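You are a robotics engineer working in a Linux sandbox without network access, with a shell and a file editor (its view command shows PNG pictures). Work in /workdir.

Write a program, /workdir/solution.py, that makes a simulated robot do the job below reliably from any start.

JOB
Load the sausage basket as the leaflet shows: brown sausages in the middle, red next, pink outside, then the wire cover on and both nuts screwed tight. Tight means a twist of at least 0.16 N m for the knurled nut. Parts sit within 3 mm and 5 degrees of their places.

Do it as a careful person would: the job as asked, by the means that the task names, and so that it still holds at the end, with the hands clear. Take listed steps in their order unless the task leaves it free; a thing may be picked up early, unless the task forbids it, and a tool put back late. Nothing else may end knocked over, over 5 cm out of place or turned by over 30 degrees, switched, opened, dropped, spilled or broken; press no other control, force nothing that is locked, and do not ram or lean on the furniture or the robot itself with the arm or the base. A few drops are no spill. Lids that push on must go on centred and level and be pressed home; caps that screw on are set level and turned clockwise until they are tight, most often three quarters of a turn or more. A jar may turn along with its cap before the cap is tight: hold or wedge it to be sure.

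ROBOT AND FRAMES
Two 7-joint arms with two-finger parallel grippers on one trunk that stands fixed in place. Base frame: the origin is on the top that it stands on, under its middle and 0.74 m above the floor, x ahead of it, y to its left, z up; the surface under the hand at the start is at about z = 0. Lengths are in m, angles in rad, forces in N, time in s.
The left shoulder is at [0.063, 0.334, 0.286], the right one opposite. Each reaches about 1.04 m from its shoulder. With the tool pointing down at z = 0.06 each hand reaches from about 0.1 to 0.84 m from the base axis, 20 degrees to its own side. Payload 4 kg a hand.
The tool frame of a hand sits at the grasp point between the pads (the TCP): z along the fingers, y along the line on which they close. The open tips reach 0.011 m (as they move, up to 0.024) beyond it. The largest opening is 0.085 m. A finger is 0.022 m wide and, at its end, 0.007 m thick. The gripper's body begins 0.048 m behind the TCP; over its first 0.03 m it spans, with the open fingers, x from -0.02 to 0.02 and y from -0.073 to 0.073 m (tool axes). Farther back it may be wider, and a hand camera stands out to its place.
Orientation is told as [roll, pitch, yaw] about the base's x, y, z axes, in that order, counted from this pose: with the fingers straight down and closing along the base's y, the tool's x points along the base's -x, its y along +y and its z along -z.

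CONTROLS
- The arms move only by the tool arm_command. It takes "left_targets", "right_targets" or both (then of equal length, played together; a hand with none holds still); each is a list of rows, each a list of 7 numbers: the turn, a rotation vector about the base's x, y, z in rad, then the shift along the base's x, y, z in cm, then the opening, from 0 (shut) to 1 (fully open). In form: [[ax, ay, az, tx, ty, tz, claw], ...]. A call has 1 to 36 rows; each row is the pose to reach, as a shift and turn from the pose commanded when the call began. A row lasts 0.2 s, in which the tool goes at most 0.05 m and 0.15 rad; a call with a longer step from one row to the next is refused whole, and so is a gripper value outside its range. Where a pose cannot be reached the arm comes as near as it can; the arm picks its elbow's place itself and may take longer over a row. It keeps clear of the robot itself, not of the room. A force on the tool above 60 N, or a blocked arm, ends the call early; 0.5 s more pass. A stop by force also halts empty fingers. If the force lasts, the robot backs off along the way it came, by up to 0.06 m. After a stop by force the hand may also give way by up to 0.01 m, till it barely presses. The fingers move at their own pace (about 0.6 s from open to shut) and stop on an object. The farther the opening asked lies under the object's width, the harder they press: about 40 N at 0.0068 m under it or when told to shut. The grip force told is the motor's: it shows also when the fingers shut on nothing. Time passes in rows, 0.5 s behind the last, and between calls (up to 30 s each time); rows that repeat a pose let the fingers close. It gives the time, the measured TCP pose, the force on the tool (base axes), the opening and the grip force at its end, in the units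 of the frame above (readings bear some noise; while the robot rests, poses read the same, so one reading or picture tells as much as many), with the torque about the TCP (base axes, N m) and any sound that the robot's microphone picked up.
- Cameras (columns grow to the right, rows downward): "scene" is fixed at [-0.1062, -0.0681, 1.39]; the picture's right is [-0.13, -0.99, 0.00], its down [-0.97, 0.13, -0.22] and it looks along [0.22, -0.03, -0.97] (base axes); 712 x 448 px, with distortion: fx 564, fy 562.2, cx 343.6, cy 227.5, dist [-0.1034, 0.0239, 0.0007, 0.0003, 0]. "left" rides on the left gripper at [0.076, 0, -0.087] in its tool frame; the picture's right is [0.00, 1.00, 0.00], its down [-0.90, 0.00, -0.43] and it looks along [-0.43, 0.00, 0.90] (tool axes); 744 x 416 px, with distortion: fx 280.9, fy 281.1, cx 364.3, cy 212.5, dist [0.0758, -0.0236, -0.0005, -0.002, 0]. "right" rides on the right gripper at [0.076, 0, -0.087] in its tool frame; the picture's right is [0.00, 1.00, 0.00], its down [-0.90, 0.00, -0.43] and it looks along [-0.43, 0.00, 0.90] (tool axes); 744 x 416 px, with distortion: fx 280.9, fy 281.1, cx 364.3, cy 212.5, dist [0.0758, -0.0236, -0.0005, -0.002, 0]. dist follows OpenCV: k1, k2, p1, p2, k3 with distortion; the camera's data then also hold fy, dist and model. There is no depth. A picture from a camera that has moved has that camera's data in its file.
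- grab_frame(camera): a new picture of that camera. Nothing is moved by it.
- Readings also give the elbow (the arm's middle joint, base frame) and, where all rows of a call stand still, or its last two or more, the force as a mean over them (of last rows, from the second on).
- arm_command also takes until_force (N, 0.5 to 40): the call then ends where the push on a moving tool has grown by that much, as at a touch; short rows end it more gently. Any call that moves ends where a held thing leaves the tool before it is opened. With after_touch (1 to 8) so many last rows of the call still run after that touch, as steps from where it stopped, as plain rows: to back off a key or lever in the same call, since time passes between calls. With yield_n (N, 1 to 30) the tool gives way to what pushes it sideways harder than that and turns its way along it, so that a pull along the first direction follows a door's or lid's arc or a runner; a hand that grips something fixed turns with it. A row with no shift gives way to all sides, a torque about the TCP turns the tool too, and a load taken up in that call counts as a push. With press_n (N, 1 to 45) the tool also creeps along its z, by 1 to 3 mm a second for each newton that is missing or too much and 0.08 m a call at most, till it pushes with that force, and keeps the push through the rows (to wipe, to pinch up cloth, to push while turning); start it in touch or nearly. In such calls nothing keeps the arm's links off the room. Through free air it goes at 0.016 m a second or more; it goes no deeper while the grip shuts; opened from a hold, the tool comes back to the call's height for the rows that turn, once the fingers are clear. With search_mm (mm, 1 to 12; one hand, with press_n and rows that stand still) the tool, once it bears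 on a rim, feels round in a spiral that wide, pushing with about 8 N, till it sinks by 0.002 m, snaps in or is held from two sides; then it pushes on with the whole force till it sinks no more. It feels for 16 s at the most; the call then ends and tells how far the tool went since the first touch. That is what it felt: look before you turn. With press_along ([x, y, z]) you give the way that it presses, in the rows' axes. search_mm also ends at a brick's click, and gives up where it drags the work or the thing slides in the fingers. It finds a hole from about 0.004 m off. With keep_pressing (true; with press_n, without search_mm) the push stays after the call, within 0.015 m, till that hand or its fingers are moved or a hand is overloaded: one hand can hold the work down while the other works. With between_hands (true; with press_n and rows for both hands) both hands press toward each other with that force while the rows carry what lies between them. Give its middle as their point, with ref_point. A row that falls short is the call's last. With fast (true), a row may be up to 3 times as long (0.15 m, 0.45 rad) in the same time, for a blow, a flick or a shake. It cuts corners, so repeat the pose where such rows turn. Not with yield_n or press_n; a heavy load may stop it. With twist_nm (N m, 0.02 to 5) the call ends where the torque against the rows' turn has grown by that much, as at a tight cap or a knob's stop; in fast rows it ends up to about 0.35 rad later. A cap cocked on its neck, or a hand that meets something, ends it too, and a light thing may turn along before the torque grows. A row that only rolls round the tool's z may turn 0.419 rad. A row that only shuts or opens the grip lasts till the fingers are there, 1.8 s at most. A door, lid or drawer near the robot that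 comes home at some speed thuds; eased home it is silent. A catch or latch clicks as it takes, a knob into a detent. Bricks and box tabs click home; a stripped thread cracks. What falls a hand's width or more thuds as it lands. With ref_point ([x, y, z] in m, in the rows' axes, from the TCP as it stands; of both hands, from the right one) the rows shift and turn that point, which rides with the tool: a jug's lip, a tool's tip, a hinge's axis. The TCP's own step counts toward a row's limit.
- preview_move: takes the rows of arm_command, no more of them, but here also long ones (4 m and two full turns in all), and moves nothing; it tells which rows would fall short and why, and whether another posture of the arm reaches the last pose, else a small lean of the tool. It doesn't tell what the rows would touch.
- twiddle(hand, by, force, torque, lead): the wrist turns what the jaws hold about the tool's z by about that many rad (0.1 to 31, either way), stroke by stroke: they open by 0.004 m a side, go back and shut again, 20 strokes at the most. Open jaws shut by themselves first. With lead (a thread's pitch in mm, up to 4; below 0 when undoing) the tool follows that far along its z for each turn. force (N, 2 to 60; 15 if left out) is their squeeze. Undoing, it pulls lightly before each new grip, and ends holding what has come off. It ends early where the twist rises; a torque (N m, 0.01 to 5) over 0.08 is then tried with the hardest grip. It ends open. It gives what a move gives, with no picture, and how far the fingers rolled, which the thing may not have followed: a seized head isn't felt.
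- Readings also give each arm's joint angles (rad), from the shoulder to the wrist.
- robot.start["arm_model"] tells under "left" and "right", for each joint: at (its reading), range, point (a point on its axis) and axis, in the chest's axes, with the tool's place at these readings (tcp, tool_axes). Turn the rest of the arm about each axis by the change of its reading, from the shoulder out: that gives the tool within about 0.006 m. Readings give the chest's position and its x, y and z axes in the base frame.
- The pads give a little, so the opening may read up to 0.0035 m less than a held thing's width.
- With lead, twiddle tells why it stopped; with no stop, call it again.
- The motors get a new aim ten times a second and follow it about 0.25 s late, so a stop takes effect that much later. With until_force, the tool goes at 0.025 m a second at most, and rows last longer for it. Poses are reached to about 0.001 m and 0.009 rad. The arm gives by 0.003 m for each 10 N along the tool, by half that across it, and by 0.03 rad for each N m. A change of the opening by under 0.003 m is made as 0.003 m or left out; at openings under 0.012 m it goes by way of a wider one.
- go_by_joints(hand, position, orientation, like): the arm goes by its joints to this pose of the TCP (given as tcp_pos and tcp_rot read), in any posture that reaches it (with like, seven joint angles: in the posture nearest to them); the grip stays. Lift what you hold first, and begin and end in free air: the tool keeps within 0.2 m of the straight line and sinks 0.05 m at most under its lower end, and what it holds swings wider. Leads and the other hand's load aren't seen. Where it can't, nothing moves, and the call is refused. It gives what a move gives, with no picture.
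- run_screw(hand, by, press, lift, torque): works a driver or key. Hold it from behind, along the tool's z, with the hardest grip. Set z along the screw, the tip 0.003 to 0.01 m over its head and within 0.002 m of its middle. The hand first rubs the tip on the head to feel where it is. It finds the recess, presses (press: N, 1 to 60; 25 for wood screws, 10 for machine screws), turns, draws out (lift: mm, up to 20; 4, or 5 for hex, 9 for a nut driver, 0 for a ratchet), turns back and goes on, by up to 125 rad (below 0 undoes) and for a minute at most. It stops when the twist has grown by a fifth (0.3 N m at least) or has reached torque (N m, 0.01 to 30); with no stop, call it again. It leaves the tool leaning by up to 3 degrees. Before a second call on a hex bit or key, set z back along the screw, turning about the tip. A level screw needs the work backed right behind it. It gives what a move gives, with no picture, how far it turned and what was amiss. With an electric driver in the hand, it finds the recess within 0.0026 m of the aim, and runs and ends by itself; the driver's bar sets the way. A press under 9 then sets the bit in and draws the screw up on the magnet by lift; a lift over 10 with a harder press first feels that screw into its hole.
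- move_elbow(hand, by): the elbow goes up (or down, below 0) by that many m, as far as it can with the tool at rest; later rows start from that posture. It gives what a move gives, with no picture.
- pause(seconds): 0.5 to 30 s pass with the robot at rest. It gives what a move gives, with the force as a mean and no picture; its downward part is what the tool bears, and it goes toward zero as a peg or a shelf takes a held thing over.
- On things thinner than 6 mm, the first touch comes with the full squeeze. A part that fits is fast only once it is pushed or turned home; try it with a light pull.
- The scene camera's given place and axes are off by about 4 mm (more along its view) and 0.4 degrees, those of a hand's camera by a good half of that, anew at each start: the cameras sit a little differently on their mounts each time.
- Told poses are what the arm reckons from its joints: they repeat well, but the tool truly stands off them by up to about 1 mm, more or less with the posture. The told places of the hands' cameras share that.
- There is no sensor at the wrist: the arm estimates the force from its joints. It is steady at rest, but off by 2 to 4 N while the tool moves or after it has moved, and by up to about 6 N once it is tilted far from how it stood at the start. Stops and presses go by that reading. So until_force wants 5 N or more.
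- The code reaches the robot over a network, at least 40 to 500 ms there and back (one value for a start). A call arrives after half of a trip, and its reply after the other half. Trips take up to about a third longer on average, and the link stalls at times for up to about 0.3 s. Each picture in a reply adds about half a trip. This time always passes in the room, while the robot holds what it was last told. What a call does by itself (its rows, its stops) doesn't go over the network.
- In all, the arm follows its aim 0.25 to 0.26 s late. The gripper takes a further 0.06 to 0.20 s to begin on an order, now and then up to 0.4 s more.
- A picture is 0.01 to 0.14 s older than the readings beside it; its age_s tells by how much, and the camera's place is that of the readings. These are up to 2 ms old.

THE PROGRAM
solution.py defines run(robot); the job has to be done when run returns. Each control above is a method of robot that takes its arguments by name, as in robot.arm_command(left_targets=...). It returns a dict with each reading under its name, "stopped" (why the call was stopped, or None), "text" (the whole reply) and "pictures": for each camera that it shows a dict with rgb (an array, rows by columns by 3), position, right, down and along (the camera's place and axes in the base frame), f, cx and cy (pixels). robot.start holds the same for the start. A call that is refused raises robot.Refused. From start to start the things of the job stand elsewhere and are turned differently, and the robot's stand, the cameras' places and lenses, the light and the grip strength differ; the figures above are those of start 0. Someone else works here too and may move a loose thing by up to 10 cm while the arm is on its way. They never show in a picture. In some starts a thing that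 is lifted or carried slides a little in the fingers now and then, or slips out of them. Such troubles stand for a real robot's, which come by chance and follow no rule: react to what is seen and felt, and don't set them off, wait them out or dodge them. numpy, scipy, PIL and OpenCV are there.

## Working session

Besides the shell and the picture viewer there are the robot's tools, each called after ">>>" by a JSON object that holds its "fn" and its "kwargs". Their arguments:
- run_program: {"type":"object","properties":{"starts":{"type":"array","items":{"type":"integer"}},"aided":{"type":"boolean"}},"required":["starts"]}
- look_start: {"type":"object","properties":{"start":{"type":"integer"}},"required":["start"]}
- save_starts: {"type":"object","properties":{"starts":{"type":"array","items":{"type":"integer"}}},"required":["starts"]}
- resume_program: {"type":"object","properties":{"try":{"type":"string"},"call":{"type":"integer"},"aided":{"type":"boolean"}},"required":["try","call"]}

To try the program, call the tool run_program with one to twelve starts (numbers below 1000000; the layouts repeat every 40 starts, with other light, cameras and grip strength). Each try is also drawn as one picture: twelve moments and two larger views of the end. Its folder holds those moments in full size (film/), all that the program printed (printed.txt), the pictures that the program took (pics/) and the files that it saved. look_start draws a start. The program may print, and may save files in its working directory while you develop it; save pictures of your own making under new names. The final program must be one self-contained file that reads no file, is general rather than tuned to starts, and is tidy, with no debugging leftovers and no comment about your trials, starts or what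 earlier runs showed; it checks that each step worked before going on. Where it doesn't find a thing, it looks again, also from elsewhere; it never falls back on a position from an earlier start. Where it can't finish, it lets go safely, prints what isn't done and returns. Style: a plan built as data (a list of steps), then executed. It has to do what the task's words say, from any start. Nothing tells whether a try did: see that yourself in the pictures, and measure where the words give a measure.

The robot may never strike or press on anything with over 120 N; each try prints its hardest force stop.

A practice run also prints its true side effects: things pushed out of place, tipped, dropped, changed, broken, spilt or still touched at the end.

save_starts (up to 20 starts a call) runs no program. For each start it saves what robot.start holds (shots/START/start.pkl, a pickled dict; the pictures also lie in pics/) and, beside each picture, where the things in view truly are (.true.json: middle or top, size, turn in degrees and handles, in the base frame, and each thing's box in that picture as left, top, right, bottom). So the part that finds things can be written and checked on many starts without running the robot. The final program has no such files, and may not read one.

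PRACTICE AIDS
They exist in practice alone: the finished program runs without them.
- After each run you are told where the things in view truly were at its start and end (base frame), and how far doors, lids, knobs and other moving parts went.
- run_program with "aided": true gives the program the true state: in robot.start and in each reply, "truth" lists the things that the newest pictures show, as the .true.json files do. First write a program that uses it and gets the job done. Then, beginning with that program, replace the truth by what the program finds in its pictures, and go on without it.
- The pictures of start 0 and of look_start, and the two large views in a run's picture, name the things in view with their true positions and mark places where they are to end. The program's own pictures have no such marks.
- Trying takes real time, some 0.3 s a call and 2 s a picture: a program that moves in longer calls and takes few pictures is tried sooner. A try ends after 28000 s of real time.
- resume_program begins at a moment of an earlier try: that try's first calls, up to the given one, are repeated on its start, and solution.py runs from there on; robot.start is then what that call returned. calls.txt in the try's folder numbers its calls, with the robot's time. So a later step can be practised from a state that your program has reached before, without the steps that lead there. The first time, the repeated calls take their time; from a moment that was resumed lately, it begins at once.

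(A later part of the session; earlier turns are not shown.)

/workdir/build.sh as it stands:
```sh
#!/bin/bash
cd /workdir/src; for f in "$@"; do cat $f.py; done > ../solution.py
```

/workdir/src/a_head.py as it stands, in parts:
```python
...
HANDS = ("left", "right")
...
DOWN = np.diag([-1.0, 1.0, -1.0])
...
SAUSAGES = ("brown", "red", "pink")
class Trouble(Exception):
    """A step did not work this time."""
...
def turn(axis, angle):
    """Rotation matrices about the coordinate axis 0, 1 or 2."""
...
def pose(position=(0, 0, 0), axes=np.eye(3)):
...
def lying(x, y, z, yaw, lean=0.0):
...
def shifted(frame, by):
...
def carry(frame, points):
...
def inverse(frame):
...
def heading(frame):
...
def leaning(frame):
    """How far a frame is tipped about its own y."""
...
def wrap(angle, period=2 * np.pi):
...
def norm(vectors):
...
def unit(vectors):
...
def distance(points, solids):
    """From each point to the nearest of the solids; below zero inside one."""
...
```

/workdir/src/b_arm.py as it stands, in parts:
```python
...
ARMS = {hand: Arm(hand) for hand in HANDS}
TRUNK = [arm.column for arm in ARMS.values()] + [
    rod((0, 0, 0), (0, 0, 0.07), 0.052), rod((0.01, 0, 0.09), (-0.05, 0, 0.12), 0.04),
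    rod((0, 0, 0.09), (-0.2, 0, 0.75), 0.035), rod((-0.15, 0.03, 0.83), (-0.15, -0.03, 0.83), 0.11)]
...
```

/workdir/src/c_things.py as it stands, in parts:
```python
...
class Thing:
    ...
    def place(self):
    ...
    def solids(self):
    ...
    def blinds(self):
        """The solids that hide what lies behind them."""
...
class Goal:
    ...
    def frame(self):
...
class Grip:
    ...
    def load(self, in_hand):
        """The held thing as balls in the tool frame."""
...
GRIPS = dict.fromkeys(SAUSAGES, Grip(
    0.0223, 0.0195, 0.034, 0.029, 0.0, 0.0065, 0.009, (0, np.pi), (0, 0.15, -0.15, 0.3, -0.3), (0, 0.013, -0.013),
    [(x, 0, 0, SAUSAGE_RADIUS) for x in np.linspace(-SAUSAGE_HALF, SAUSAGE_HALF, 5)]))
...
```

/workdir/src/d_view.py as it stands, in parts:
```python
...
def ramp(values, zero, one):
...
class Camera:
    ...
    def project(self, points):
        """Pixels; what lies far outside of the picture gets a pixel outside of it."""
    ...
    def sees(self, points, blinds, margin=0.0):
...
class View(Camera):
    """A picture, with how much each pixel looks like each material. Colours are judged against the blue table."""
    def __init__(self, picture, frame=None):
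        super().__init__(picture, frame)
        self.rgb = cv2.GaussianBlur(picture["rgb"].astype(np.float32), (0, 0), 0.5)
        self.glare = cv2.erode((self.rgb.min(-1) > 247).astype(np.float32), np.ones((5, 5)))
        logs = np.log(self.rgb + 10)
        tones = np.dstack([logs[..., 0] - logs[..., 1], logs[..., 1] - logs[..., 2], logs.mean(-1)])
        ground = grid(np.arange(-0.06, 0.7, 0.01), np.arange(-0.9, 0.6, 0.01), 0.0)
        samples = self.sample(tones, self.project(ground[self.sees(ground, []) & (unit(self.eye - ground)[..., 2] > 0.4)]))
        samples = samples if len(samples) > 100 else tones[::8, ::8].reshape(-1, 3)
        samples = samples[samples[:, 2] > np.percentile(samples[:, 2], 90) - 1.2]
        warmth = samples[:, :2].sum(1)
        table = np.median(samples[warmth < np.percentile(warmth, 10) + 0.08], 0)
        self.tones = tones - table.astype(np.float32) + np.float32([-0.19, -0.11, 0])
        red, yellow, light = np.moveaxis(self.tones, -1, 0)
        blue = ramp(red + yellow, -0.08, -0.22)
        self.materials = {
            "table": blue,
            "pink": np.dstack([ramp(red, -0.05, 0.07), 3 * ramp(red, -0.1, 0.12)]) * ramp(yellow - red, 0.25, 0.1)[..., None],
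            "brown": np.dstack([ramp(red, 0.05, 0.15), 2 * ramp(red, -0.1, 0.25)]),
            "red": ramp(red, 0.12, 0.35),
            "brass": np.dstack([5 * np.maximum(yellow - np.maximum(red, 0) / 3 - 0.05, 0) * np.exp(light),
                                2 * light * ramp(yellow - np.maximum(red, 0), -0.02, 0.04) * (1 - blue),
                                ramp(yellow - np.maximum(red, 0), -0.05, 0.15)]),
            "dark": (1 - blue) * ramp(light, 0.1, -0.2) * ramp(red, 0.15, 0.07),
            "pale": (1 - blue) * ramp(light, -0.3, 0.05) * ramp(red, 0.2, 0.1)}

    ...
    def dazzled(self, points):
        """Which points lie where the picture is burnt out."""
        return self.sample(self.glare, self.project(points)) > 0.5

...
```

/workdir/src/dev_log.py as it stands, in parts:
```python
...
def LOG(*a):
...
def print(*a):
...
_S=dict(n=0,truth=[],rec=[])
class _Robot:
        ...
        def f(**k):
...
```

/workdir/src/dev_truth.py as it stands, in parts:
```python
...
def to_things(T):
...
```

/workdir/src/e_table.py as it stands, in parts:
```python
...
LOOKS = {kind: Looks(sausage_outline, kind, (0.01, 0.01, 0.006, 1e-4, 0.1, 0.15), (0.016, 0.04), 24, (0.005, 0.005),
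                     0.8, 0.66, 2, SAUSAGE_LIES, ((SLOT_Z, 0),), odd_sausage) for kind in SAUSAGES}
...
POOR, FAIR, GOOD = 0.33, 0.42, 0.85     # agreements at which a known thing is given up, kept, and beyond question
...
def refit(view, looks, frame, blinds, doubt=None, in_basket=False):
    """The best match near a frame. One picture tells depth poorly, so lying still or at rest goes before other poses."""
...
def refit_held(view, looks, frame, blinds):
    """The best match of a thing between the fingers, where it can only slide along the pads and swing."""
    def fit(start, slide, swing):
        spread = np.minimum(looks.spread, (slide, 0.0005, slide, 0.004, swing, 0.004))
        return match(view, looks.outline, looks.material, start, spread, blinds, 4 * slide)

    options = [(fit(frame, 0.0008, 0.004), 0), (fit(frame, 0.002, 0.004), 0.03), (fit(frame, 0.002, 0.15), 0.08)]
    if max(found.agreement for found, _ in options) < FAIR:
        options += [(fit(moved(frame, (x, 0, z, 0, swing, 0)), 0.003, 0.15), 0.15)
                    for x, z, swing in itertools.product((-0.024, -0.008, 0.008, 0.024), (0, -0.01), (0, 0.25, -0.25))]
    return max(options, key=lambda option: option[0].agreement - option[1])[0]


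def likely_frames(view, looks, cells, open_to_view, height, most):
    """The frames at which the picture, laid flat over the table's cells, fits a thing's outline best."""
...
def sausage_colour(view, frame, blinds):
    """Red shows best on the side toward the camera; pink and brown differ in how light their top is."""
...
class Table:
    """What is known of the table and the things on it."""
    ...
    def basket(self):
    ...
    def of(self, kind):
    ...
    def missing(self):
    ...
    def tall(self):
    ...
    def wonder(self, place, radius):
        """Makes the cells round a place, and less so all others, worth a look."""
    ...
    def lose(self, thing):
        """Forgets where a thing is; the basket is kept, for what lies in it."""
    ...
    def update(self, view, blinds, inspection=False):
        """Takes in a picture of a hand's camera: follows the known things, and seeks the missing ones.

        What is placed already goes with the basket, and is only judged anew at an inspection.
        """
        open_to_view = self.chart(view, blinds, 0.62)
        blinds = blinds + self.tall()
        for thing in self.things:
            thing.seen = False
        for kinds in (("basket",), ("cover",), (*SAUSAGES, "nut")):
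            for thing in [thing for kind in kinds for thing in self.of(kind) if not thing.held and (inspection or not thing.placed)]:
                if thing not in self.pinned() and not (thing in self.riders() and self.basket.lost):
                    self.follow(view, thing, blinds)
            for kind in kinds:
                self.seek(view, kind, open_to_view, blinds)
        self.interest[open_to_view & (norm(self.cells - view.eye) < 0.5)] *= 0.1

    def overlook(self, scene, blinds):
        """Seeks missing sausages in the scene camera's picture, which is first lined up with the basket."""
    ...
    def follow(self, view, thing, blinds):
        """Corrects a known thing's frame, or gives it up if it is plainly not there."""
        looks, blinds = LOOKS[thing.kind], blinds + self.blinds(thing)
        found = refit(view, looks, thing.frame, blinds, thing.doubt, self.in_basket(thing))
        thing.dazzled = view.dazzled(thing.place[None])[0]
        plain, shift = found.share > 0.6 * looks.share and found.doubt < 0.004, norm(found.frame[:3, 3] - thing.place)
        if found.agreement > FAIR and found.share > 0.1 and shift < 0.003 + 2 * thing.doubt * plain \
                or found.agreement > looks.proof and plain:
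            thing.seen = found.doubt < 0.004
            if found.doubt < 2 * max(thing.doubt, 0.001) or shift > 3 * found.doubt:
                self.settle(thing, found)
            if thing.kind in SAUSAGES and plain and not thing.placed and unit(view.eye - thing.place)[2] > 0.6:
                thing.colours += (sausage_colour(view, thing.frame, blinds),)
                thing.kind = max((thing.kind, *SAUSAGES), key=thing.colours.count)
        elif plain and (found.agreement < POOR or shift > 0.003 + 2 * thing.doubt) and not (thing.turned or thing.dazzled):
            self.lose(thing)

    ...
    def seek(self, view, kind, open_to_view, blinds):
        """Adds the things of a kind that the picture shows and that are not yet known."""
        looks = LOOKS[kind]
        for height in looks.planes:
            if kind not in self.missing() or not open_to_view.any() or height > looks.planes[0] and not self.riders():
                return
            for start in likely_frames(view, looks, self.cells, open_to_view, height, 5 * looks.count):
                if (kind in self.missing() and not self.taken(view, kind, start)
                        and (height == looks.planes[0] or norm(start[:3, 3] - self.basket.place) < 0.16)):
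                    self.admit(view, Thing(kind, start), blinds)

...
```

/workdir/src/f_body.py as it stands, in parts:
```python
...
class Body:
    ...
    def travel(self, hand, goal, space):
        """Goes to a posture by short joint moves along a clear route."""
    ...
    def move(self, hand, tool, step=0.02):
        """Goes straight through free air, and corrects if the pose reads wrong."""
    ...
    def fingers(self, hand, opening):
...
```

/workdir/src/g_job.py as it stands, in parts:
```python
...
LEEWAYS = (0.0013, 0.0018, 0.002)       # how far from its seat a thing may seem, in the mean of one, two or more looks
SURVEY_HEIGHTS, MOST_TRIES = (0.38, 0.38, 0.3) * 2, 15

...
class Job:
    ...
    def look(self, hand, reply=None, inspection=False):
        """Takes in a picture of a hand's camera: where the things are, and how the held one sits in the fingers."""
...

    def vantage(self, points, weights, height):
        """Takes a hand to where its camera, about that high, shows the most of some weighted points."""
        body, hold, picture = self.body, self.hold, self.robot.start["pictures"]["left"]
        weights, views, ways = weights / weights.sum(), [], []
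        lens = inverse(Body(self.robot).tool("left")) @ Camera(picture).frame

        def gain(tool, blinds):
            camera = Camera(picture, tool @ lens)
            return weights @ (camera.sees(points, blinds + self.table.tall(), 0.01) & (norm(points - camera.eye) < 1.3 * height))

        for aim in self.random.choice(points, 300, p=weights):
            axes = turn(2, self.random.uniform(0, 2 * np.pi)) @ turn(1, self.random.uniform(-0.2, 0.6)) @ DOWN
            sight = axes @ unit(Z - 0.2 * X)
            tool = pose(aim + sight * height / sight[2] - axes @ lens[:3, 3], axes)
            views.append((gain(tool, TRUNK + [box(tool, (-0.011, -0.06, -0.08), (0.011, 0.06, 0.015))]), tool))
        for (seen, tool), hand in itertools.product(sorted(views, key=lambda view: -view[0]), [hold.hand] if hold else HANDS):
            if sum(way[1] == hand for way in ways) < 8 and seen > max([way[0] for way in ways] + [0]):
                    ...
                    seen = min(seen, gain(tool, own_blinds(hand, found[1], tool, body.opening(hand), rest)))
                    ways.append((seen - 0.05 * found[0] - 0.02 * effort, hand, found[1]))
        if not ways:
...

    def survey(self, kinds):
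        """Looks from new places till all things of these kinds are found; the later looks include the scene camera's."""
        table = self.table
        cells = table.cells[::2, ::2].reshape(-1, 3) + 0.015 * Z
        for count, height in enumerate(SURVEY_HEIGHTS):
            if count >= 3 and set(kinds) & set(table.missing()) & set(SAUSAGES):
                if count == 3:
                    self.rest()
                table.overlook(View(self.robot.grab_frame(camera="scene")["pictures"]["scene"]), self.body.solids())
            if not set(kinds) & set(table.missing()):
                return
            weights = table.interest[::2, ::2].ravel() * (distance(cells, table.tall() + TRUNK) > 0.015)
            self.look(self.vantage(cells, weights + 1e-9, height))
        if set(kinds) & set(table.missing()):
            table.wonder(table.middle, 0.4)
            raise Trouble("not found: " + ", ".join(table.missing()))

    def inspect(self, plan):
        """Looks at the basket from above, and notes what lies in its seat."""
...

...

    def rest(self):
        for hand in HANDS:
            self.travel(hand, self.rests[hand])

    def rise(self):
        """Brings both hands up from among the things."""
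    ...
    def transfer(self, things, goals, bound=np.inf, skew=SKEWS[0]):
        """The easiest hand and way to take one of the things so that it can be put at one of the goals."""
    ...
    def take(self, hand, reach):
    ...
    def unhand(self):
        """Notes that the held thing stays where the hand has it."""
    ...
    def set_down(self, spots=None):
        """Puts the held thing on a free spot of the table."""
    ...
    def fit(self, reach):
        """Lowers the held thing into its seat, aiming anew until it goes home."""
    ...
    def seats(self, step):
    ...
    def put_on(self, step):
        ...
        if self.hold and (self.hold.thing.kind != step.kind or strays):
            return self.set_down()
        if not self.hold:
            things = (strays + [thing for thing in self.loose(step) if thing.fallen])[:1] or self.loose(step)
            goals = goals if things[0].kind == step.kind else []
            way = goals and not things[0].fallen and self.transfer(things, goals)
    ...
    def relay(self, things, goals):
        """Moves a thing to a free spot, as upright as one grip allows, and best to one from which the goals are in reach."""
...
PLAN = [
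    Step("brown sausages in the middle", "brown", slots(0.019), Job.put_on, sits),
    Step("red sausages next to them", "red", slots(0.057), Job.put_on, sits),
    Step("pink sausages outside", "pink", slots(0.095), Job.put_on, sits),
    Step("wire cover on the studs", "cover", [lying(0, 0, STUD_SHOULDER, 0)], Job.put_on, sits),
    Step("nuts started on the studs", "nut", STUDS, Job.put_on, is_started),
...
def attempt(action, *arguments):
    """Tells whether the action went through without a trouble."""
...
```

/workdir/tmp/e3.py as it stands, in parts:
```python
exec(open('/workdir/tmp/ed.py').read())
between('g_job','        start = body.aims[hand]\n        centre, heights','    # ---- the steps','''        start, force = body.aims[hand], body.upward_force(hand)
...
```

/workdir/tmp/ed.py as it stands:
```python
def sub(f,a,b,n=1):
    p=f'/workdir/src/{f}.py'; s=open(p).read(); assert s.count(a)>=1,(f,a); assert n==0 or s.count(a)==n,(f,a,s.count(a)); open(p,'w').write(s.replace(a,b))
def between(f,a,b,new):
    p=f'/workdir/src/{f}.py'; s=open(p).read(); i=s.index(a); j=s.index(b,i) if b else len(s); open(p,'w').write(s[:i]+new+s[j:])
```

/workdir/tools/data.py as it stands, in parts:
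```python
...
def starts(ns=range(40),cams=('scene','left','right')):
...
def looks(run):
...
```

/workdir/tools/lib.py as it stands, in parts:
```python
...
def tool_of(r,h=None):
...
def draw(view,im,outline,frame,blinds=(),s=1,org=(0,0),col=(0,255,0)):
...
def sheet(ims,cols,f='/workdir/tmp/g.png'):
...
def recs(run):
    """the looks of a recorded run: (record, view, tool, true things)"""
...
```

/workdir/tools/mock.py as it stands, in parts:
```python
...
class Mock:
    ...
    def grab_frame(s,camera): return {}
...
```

View /workdir/tmp/g.png

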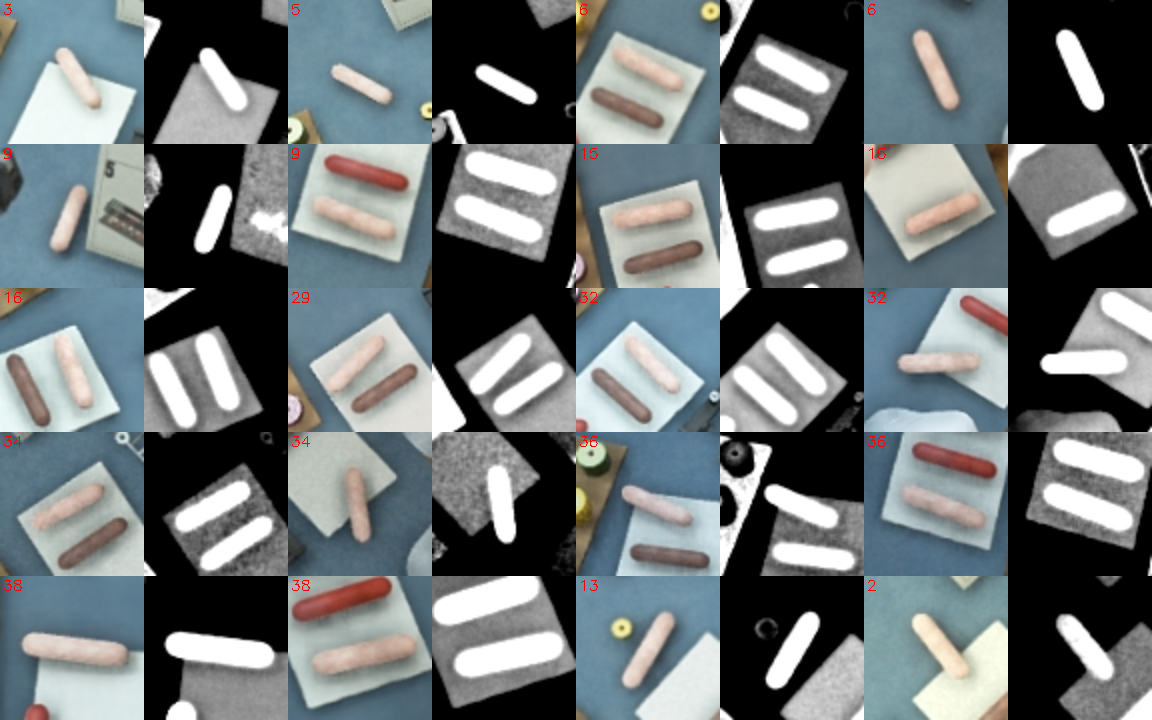

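```bash
cd /workdir; export OMP_NUM_THREADS=1; cat > tmp/rank.py <<'E'
exec(open('/workdir/tools/lib.py').read())
import itertools
opts=[(-0.05,0.07),(-0.02,0.12),(-0.02,0.18),(0.02,0.15),(0.03,0.2)]; res={}
def items():
    if sys.argv[1]=='s':
        for r in starts(range(40)):
            v=View(r['picture']); st=r['reply']; T=Table(View(st['pictures']['scene']))
            yield r['camera']=='scene',r,v,T,TRUNK+[s for h in HANDS for s in ARMS[h].solids(np.array(st[h+'_joint angles']))[:5 if h!=r['camera'] else 2]]
    else:
        for run in '028_start2 028_start13 028_start8 028_start37 028_start36 028_start29 027_start4 027_start23'.split():
            T=Table(View(pickle.load(open(f'/workdir/runs/{run}/rec.pkl','rb'))[0][2]['pictures']['scene']))
            for r in recs(run):
                if r['i']<14: yield False,r,r['view'](),T,r['bl']
for sc,r,v,T,bl in items():
    P=[t for t in to_things(r['truth'])[0] if t.kind=='pink' and v.sees(carry(t.frame,np.outer(np.linspace(-.06,.06,5),X)),bl).all() and (sc or norm(t.place-v.eye)<0.56 and unit(v.eye-t.place)[2]>0.5)]
    if not P: continue
    op=v.sees(T.cells+0.015*Z,bl+T.tall())&(sc|(norm(T.cells-v.eye)<0.62)&(unit(v.eye-T.cells)[...,2]>0.45)); red,yellow,light=np.moveaxis(v.tones,-1,0)
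    for o in opts:
        v.materials['pink']=ramp(red,*o)*ramp(yellow-red,0.25,0.1); c=likely_frames(v,LOOKS['pink'],T.cells,op,0.016,40)
        for t in P: k=[i for i,f in enumerate(c) if norm((f[:3,3]-t.place)[:2])<0.022 and abs(wrap(heading(f)-heading(t.frame),np.pi))<0.3]; res.setdefault((sc,o),[]).append(k[0] if k else 99)
for k,a in res.items(): a=np.array(a); print(k,len(a),'<10:',(a<10).sum(),'<20:',(a<20).sum(),'none',(a==99).sum())
E
python tmp/rank.py s > tmp/r1.txt & python tmp/rank.py h > tmp/r2.txt; wait; cat tmp/r1.txt; echo; cat tmp/r2.txt
```

```text
(True, (-0.05, 0.07)) 49 <10: 36 <20: 44 none 2
(True, (-0.02, 0.12)) 49 <10: 46 <20: 47 none 2
(True, (-0.02, 0.18)) 49 <10: 44 <20: 47 none 2
(True, (0.02, 0.15)) 49 <10: 44 <20: 47 none 2
(True, (0.03, 0.2)) 49 <10: 44 <20: 46 none 2
(False, (-0.05, 0.07)) 36 <10: 29 <20: 30 none 6
(False, (-0.02, 0.12)) 36 <10: 29 <20: 31 none 4
(False, (-0.02, 0.18)) 36 <10: 27 <20: 32 none 4
(False, (0.02, 0.15)) 36 <10: 28 <20: 32 none 4
(False, (0.03, 0.2)) 36 <10: 23 <20: 31 none 4

(False, (-0.05, 0.07)) 49 <10: 44 <20: 46 none 1
(False, (-0.02, 0.12)) 49 <10: 45 <20: 48 none 1
(False, (-0.02, 0.18)) 49 <10: 45 <20: 47 none 1
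(False, (0.02, 0.15)) 49 <10: 46 <20: 48 none 1
(False, (0.03, 0.2)) 49 <10: 45 <20: 47 none 1
```

```bash
cd /workdir; export OMP_NUM_THREADS=1; python - <<'E'
exec(open('/workdir/tmp/ed.py').read())
sub('d_view','ramp(red, -0.05, 0.07), 3 *','ramp(red, -0.02, 0.12), 3 *')
sub('e_table','height, 5 * looks.count)','height, 5 * looks.count ** 2)')
sub('e_table','''self.interest[open_to_view & (norm(self.cells - view.eye) < 0.5)] *= 0.1''','''self.interest[open_to_view & (norm(self.cells - view.eye) < 0.5) & ~view.dazzled(self.cells)] *= 0.1''')
between('g_job','    def survey(','    def inspect(','''    def survey(self, kinds):
        """Looks from new places till all things of these kinds are found; in the end with all cameras in turn."""
        table, heights, hand = self.table, list(SURVEY_HEIGHTS), None
        cells = table.cells[::2, ::2].reshape(-1, 3) + 0.015 * Z
        while set(kinds) & set(table.missing()):
            if not heights:
                table.wonder(table.middle, 0.4)
                raise Trouble("not found: " + ", ".join(table.missing()))
            late = len(heights) <= 4
            weights = table.interest[::2, ::2].ravel() * (distance(cells, table.tall() + TRUNK) > 0.015)
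            hand = self.vantage(cells, weights + 1e-9, heights.pop(), hand if late else None)
            self.look(hand)
            if late and set(table.missing()) & set(SAUSAGES):
                table.overlook(View(self.robot.grab_frame(camera="scene")["pictures"]["scene"]), self.body.solids())

''')
sub('g_job','(0.38, 0.38, 0.3) * 2, 15','(0.3, 0.38, 0.38) * 2, 15')
sub('g_job','''    def vantage(self, points, weights, height):
        """Takes a hand to where its camera, about that high, shows the most of some weighted points."""''','''    def vantage(self, points, weights, height, shunned=None):
        """Takes a hand to where its camera, about that high, shows the most of some weighted points."""''')
sub('g_job','ways.append((seen - 0.05 * found[0] - 0.02 * effort, hand, found[1]))','ways.append((seen - 0.05 * found[0] - 0.02 * effort - 0.4 * (hand == shunned), hand, found[1]))')
sub('g_job','''    def rest(self):
        for hand in HANDS:
            self.travel(hand, self.rests[hand])

''','')
sub('g_job','''            self.set_down()
        self.rest()
''','''            self.set_down()
        for hand in HANDS:
            self.travel(hand, self.rests[hand])
''')
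E
python - <<'E'
exec(open('/workdir/tools/lib.py').read())
ims=[]
for run,i,P in (('029_start13',4,(.4117,-.2167,.0116)),('028_start29',55,(.116,-.655,.012))):
  for r in recs(run):
    if r['i']==i:
        v=r['view'](); things=to_things(r['truth'])[0]; t=min(things,key=lambda t:norm(t.place-P)); bl=r['bl']+[s for u in things if u is not t for s in u.blinds()]
        m=refit(v,LOOKS['pink'],t.frame,bl,0.001); print(t.kind,t.place,m.agreement,m.share,m.doubt,(m.frame[:3,3]-t.place)*1000,v.dazzled(t.place[None]))
        im=r['picture']['rgb'].copy(); draw(v,im,sausage_outline,t.frame,bl); ims.append(im)
sheet(ims,2)
E
grep -n -B3 -A1 "LOSE" runs/028_start29/log.txt | cut -c1-160 | head -30
```

```text
pink [ 0.41 -0.22  0.01] 0.6209169952638517 1.0 0.003012038967566676 [ 1.97 -7.35  0.08] [False]
pink [ 0.12 -0.66  0.01] 0.6836779177530166 1.0 0.0044321052451168404 [ 1.03  1.16 -0.25] [ True]
47-withdraw []
48-  look22 r t184 z0.24 miss[] ba(-0.3,-0.2,-1.3,-0.7°) co(-0.6,-1.0,-0.3,-0.4°)
49-inspect br[18.2 -1.1 25.8]P re[56.6 -0.9 26.2]P br[-19.   -0.2  25.8]P
50:  LOSE pink [ 261.6 -186.6   19.7]
51-  look23 r t201 z0.14 miss['pink'] re(0.4,0.2,-0.6,0.5°)
--
92-  look52 r t458 z0.29 miss['pink'] ba(-0.8,-2.7,-1.0,-0.6°) co(-0.4,-2.3,-0.3,-0.1°)
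93-  look53 r t463 z0.29 miss['pink'] ba(0.3,-2.0,-1.0,-0.7°) co(0.4,-1.7,-0.6,-0.1°)
94-  look54 r t471 z0.21 miss['pink']
95:  LOSE pink [ 114.6 -655.8   11.9]
96-  look55 r t482 z0.29 miss['pink'] co(1.1,-0.2,-0.6,-0.2°)
```

View /workdir/tmp/g.png

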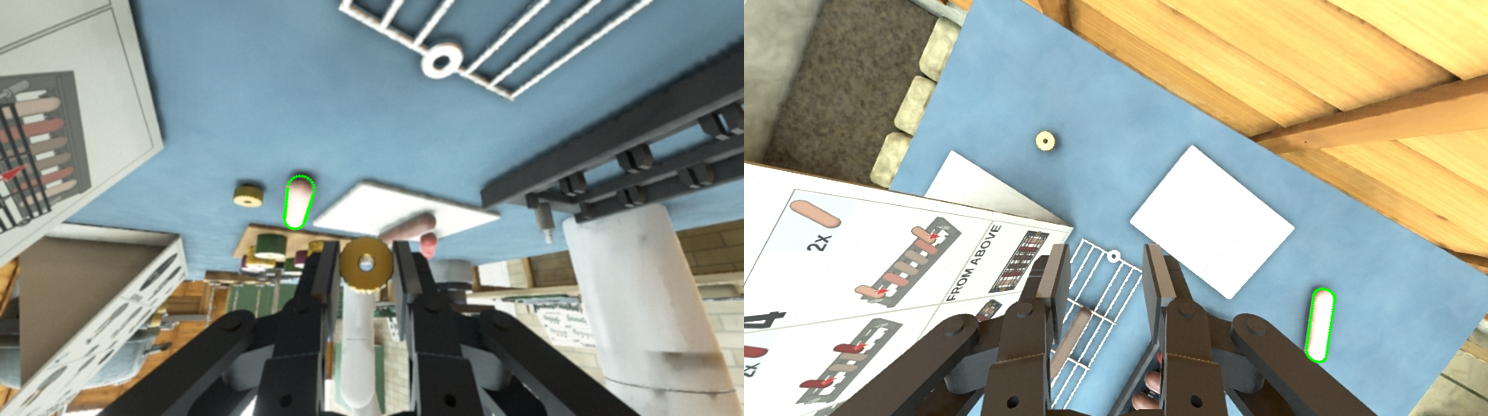

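```bash
cd /workdir; export OMP_NUM_THREADS=1; python - <<'E'
exec(open('/workdir/tmp/ed.py').read())
sub('d_view','''        self.glare = cv2.erode((self.rgb.min(-1) > 247).astype(np.float32), np.ones((5, 5)))
''','''        white = ramp(self.rgb.min(-1), 238, 252)
        self.glare = cv2.erode(white, np.ones((5, 5)))
''')
sub('d_view','''            "pink": np.dstack([ramp(red, -0.02, 0.12), 3 * ramp(red, -0.1, 0.12)]) * ramp(yellow - red, 0.25, 0.1)[..., None],
''','''            "pink": np.dstack([np.maximum(ramp(red, -0.02, 0.12) * rosy, white / 2), 3 * ramp(red, -0.1, 0.12) * rosy]),
''')
sub('d_view','''        blue = ramp(red + yellow, -0.08, -0.22)
''','''        blue, rosy = ramp(red + yellow, -0.08, -0.22), ramp(yellow - red, 0.25, 0.1)
''')
sub('d_view','self.project(points)) > 0.5','self.project(points)) > 0.6')
sub('e_table','''        plain, shift = found.share > 0.6 * looks.share and found.doubt < 0.004, norm(found.frame[:3, 3] - thing.place)
''','''        steepness, shift = unit(view.eye - thing.place)[2], norm(found.frame[:3, 3] - thing.place)
        plain = found.share > 0.6 * looks.share and found.doubt < 0.004 and steepness > 0.4
''')
sub('e_table','and unit(view.eye - thing.place)[2] > 0.6:','and steepness > 0.6:')
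E
cat > tmp/glare.py <<'E'
exec(open('/workdir/tools/lib.py').read())
for r in recs(sys.argv[1]):
    if r['i']>58 or r['camera']=='scene': continue
    v=r['view'](); things=to_things(r['truth'])[0]
    for t in things:
        if t.kind!='pink' or t.place[2]>0.023 or norm(t.place-v.eye)>0.45: continue
        bl=r['bl']+[s for u in things if u is not t for s in u.blinds()]
        if v.sees(carry(t.frame,np.outer((-.04,0,.04),X)),bl).all():
            m=refit(v,LOOKS['pink'],shifted(t.frame,(.002,.002,0)),bl,0.003); print(r['i'],r['camera'][0],int(t.place[2]*1000),f'd{norm(t.place-v.eye):.2f} a{m.agreement:.2f} s{m.share:.2f} db{m.doubt*1000:.1f}',(m.frame[:3,3]-t.place)*1000,v.dazzled(t.place[None]),sausage_colour(v,m.frame,bl))
E
python tmp/glare.py 028_start29
```

```text
1 r 20 d0.40 a0.29 s0.54 db2.0 [0.77 1.01 0.03] [ True] pink
2 r 12 d0.44 a0.96 s1.00 db3.4 [-1.66 -1.04  0.04] [ True] pink
4 r 20 d0.40 a0.65 s0.60 db2.2 [-0.45  0.06  0.03] [ True] pink
5 r 12 d0.40 a0.97 s1.00 db1.9 [-0.58 -0.38  0.05] [ True] pink
8 r 12 d0.35 a0.95 s0.90 db3.6 [0.76 1.12 0.12] [ True] pink
10 r 12 d0.33 a0.93 s1.00 db3.4 [-1.36  0.04  0.2 ] [False] pink
12 r 20 d0.40 a0.66 s0.86 db4.4 [ 0.22 -2.49 -0.22] [False] pink
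15 r 20 d0.34 a0.81 s0.81 db2.0 [ 0.59 -1.54 -0.33] [False] pink
15 r 12 d0.36 a0.95 s1.00 db4.1 [-1.66  0.01  0.23] [False] pink
22 r 20 d0.42 a0.58 s0.89 db2.2 [-0.24 -0.73 -0.4 ] [False] pink
23 r 20 d0.27 a0.66 s0.62 db2.3 [-0.85 -0.24 -0.02] [False] pink
25 r 20 d0.31 a0.72 s0.90 db3.7 [ 0.69 -1.66 -0.19] [False] pink
27 r 20 d0.41 a0.71 s0.75 db4.0 [ 1.21 -1.13 -0.17] [False] pink
28 r 12 d0.41 a0.96 s1.00 db2.4 [-1.18 -0.7  -0.01] [False] pink
29 r 20 d0.38 a0.64 s0.89 db1.7 [-0.97  2.05 -0.29] [ True] pink
30 r 12 d0.34 a0.96 s0.92 db2.2 [-0.86  0.73 -0.04] [ True] pink
33 r 12 d0.36 a0.96 s1.00 db2.6 [-1.6  -0.71 -0.06] [False] pink
34 r 12 d0.42 a0.97 s1.00 db1.9 [-1.87  0.03 -0.49] [False] pink
35 r 20 d0.38 a0.47 s0.54 db1.7 [ 0.03  0.53 -0.4 ] [ True] pink
36 r 12 d0.32 a0.97 s1.00 db1.7 [-1.24 -0.59  0.06] [ True] pink
38 r 20 d0.39 a0.26 s0.35 db1.8 [-0.17  0.36  0.05] [ True] pink
40 r 12 d0.42 a0.97 s1.00 db2.5 [-1.04  0.89  0.09] [ True] pink
41 r 20 d0.39 a0.75 s1.00 db1.7 [ 0.78 -0.28  0.06] [ True] pink
42 r 20 d0.35 a0.49 s0.56 db2.6 [0.91 3.76 0.1 ] [ True] pink
44 r 12 d0.41 a0.96 s1.00 db2.5 [0.15 0.58 0.02] [ True] pink
47 r 12 d0.39 a0.96 s1.00 db1.8 [-1.19 -0.28  0.05] [ True] pink
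50 r 12 d0.45 a0.95 s1.00 db3.3 [-1.05 -1.61  0.02] [ True] pink
53 r 12 d0.42 a0.96 s1.00 db2.4 [-1.34 -0.68  0.08] [ True] pink
56 r 12 d0.41 a0.97 s1.00 db2.2 [-0.21  0.78  0.06] [ True] pink
57 r 20 d0.36 a0.70 s0.74 db1.7 [ 1.36 -1.12 -2.63] [ True] pink
58 r 20 d0.43 a0.74 s1.00 db3.4 [ 2.08  1.35 -0.03] [False] pink
```

```bash
cd /workdir; export OMP_NUM_THREADS=1; grep -h -B3 -A3 SLID runs/02[5-8]*/log.txt | cut -c1-140 | head -60; grep -l SLID runs/02[5-8]*/log.txt
cat > tmp/held2.py <<'E'
exec(open('/workdir/tools/lib.py').read())
# in-hand refits from the truth with small errors, and from 5 / 9 mm above it (as after a slide)
rng=np.random.default_rng(0); S={}
for run in sys.argv[1:]:
  for r in recs(run):
    if r['camera']=='scene': continue
    T=tool_of(r); o=r['reply'][r['camera']+'_opening']
    for t in to_things(r['truth'])[0]:
        if t.kind=='basket' or abs(o-GRIPS[t.kind].width)>0.002 or norm(carry(t.frame,GRIPS[t.kind].middle*Z)-carry(T,0.02*Z))>0.025 or t.tilt>4 or r['i']%2: continue
        v=r['view'](); f=t.frame if t.kind!='nut' else lying(*t.place,heading(T)); bl=r['bl']+(t.blinds()[:1] if t.kind=='cover' else [])
        for up in (0,0.005,0.009):
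            m=refit_held(v,LOOKS[t.kind],f@pose((rng.normal(0,.0008),0,up+rng.normal(0,.0006))),bl); e=(inverse(f)@m.frame)[:3,3]*1000
            S.setdefault((t.kind if t.kind not in SAUSAGES else 'sausage',up),[]).append(e[[0,2]])
for k,a in sorted(S.items()): a=np.array(a); print(k,len(a),'x mean %.1f rms %.1f max %.1f'%(a[:,0].mean(),np.sqrt((a[:,0]**2).mean()),abs(a[:,0]).max()),' z mean %.1f rms %.1f max %.1f'%(a[:,1].mean(),np.sqrt((a[:,1]**2).mean()),abs(a[:,1]).max()))
E
R="028_start2 028_start13 028_start8 028_start37 028_start29 027_start4 027_start23 027_start0"
python tmp/held2.py $R > tmp/r1.txt &
sleep 3; python - <<'E'
exec(open('/workdir/tmp/ed.py').read())
sub('e_table','''    if max(found.agreement for found, _ in options) < FAIR:''','''    options += [(fit(shifted(frame, -drop * Z), 0.0012, 0.004), 0.05) for drop in (0.004, 0.008, 0.012)]
    if max(found.agreement for found, _ in options) < FAIR:''')
E
python tmp/held2.py $R > tmp/r2.txt; wait; cat tmp/r1.txt; echo; cat tmp/r2.txt
```

```text
take left red open 0.0231 F 14.5 cost 0.3 pitch 0.43
  held a 0.75 s 1.0 [ 0.7  0.  -0.3] -0.0
  look16 l t189 z0.14 miss['pink'] ba(-1.0,-0.7,0.1,0.3°) re*(1.1,-1.4,3.4,-0.4°)
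  SLID [-1.2  1.3  3.6] tilt 6
  held a 0.75 s 1.0 [ 0.   0.  -0.6] -0.0
  look17 l t193 z0.07 miss['pink'] ba(-0.8,-0.6,0.2,0.3°) re*(1.6,-0.3,3.2,0.2°)
  SLID [-0.9  0.2  4.1] tilt 7
   stop arm_command stopped in row 8 (left hand): the force on the tool changed by as much
   stop arm_command stopped in row 2 (left hand): the force on the tool changed by as much
  lower short 3.6
--
take right red open 0.0231 F 15.8 cost 0.0 pitch 0.3
  held a 0.63 s 0.87 [-0.6  0.1  0.2] -0.0
  look15 r t141 z0.14 miss[] ba(-0.8,-0.7,-0.1,0.1°) re*(1.6,-0.2,1.5,-0.1°)
  SLID [1.7 0.1 1.9] tilt 11
  held a 0.66 s 0.87 [-0.1  0.1  0.2] -0.0
  look16 r t143 z0.07 miss[] ba(-0.7,-0.9,0.1,0.2°) re*(0.9,0.0,1.9,-0.1°)
  SLID [1.1 0.  2. ] tilt 11
   stop arm_command stopped in row 8 (right hand): the force on the tool changed by as muc
   stop arm_command stopped in row 3 (right hand): the force on the tool changed by as muc
  lower short 4.3
--
take right red open 0.0229 F 16.0 cost 0.1 pitch 0.3
  held a 0.6 s 1.0 [-0.3 -0.  -0.8] 0.0
  look23 r t223 z0.14 miss[] ba(-0.6,-0.4,-1.1,0.4°) co(0.3,0.5,-0.4,-0.1°) re*(-0.9,-0.7,2.1,0.4°)
  SLID [-1.4  0.7  2.6] tilt 0
  held a 0.7 s 1.0 [ 0.1  0.  -0.6] 0.0
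  look24 r t226 z0.07 miss[] ba(0.0,-0.3,-0.6,0.3°) re*(-0.3,-0.5,1.3,0.4°)
  SLID [-0.9  0.5  2.5] tilt 1
   stop arm_command stopped in row 8 (right hand): the force on the tool changed by as muc
  lower short 3.2
withdraw []
--
take left brown open 0.022 F 9.6 cost 0.1 pitch -0.15
  held a 0.66 s 1.0 [ 0.1 -0.  -0.9] -3.5
  look5 l t59 z0.14 miss[] br*(-1.2,-1.7,0.3,-0.3°) ba(-0.3,-1.9,-0.5,-0.8°)
  SLID [ 1.3 -1.7  1. ] tilt 5
  held a 0.68 s 1.0 [-0.4  0.   0.1] -0.1
  look6 l t62 z0.07 miss[] br*(-0.8,-1.8,0.2,-0.7°) ba(-1.0,-1.8,-0.1,-0.8°)
  SLID [ 1.3 -1.8  1. ] tilt 2
  lower short 1.8
withdraw []
  look7 r t79 z0.25 miss[] co(-0.4,1.0,0.1,-0.1°) ba(-0.6,-0.1,-0.6,-0.2°)
--
take left cover open 0.018 F 37.0 cost 0.1 pitch 0.56
  held a 0.65 s 0.47 [ 0.2 -0.  -3.8] 0.0
  look44 l t446 z0.17 miss[] co*(1.5,0.3,5.0,0.1°)
  SLID [-5.   1.5  7.3] tilt 1
  held a 0.66 s 0.48 [-0.4 -0.1 -1.4] 0.3
  look45 l t448 z0.11 miss[] co*(1.2,-1.0,3.4,0.6°)
  SLID [-5.6  1.2  6.6] tilt 1
   stop arm_command stopped in row 8 (left hand): the force on the tool changed by as much
   stop arm_command stopped in row 2 (left hand): the force on the tool changed by as much
  lower short 5.8
--
  thread False
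  held a 0.72 s 1.0 [ 0.1 -0.  -0.1] -0.0
  look65 r t643 z0.11 miss[] ba(0.5,0.8,-0.3,-0.3°) nu*(-2.1,0.8,-0.4)
  SLID [-2.2 -0.7  0.1] tilt 179
   stop arm_command stopped in row 8 (right hand): the force on the tool changed by as muc
runs/026_start23/log.txt
runs/027_start0/log.txt
runs/028_start2/log.txt
runs/028_start36/log.txt
('cover', 0) 7 x mean -0.4 rms 0.6 max 1.1  z mean 0.8 rms 0.9 max 1.3
('cover', 0.005) 7 x mean -0.5 rms 0.7 max 1.3  z mean 1.8 rms 1.9 max 2.4
('cover', 0.009) 7 x mean -0.5 rms 0.7 max 1.3  z mean 1.4 rms 1.5 max 2.0
('nut', 0) 14 x mean -0.2 rms 0.6 max 1.3  z mean 0.1 rms 0.7 max 1.8
('nut', 0.005) 14 x mean -1.0 rms 1.6 max 2.7  z mean 3.0 rms 3.0 max 4.7
('nut', 0.009) 14 x mean -1.3 rms 2.1 max 3.1  z mean 4.6 rms 4.7 max 6.3
('sausage', 0) 33 x mean -0.1 rms 0.7 max 1.4  z mean -0.0 rms 0.7 max 1.6
('sausage', 0.005) 33 x mean 0.1 rms 0.9 max 2.2  z mean 2.3 rms 2.7 max 5.1
('sausage', 0.009) 33 x mean -0.1 rms 1.4 max 4.5  z mean 5.4 rms 6.2 max 9.0

('cover', 0) 7 x mean -0.4 rms 0.6 max 1.1  z mean 0.8 rms 0.9 max 1.3
('cover', 0.005) 7 x mean -0.5 rms 0.7 max 1.3  z mean 1.8 rms 1.9 max 2.4
('cover', 0.009) 7 x mean -0.5 rms 0.7 max 1.3  z mean 1.4 rms 1.5 max 2.0
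('nut', 0) 14 x mean -0.2 rms 0.6 max 1.3  z mean 0.1 rms 0.7 max 1.8
('nut', 0.005) 14 x mean -1.0 rms 1.5 max 2.1  z mean 2.6 rms 2.7 max 4.0
('nut', 0.009) 14 x mean -1.0 rms 1.5 max 2.7  z mean 1.9 rms 2.8 max 6.3
('sausage', 0) 33 x mean -0.1 rms 0.7 max 1.4  z mean -0.0 rms 0.7 max 1.6
('sausage', 0.005) 33 x mean -0.0 rms 0.7 max 1.3  z mean 1.0 rms 1.9 max 4.9
('sausage', 0.009) 33 x mean -0.2 rms 0.8 max 2.4  z mean 1.2 rms 2.8 max 8.5
```

```bash
cd /workdir; export OMP_NUM_THREADS=1; cat > src/exp8.py <<'E'

def _run(robot):
    job=Job(robot); attempt(job.survey,LOOKS); T=job.table; body=job.body; rng=np.random.default_rng(1)
    def report(tag):
        LOG('==',tag,'t',round(body.reply['time']),'known',[(t.place*1000,round(np.degrees(leaning(t.frame)))) for t in T.of('nut')],'true',[(t.place*1000,t.tilt) for t in to_things(_S['truth'])[0] if t.kind=='nut'])
    goals=job.seats(PLAN[4])
    for i in range(5):
        try:
            job.survey(['nut'])
            n=min(T.of('nut'),key=lambda t:norm(t.place-T.basket.place))
            way=job.transfer([n],goals); hand=way[0]; job.take(*way)
            t=body.aims[hand]; a=rng.choice([-0.4,0.5,0.3]) if i else 0
            body.move(hand,pose(t[:3,3],t[:3,:3]@turn(1,a)@turn(0,0.2*(i%2))) if abs(leaning(t@pose(axes=turn(1,a)@DOWN)))<0.9 else t)
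            body.fingers(hand,0.04); T.lose(job.unhand())
        except Trouble as e:
            print(e); attempt(job.recover)
        for k in range(6):
            try:
                job.survey(['nut']); report('found')
                F=[t for t in T.of('nut') if t.fallen]
                if not F: break
                job.relay(F[:1],goals); report('relayed')
            except Trouble as e:
                print(e); attempt(job.recover)
    attempt(job.finish)
E
./build.sh a_head b_arm c_things d_view e_table f_body g_job dev_truth dev_log exp8 && python -c "import solution"
```

```text
(no output)
```

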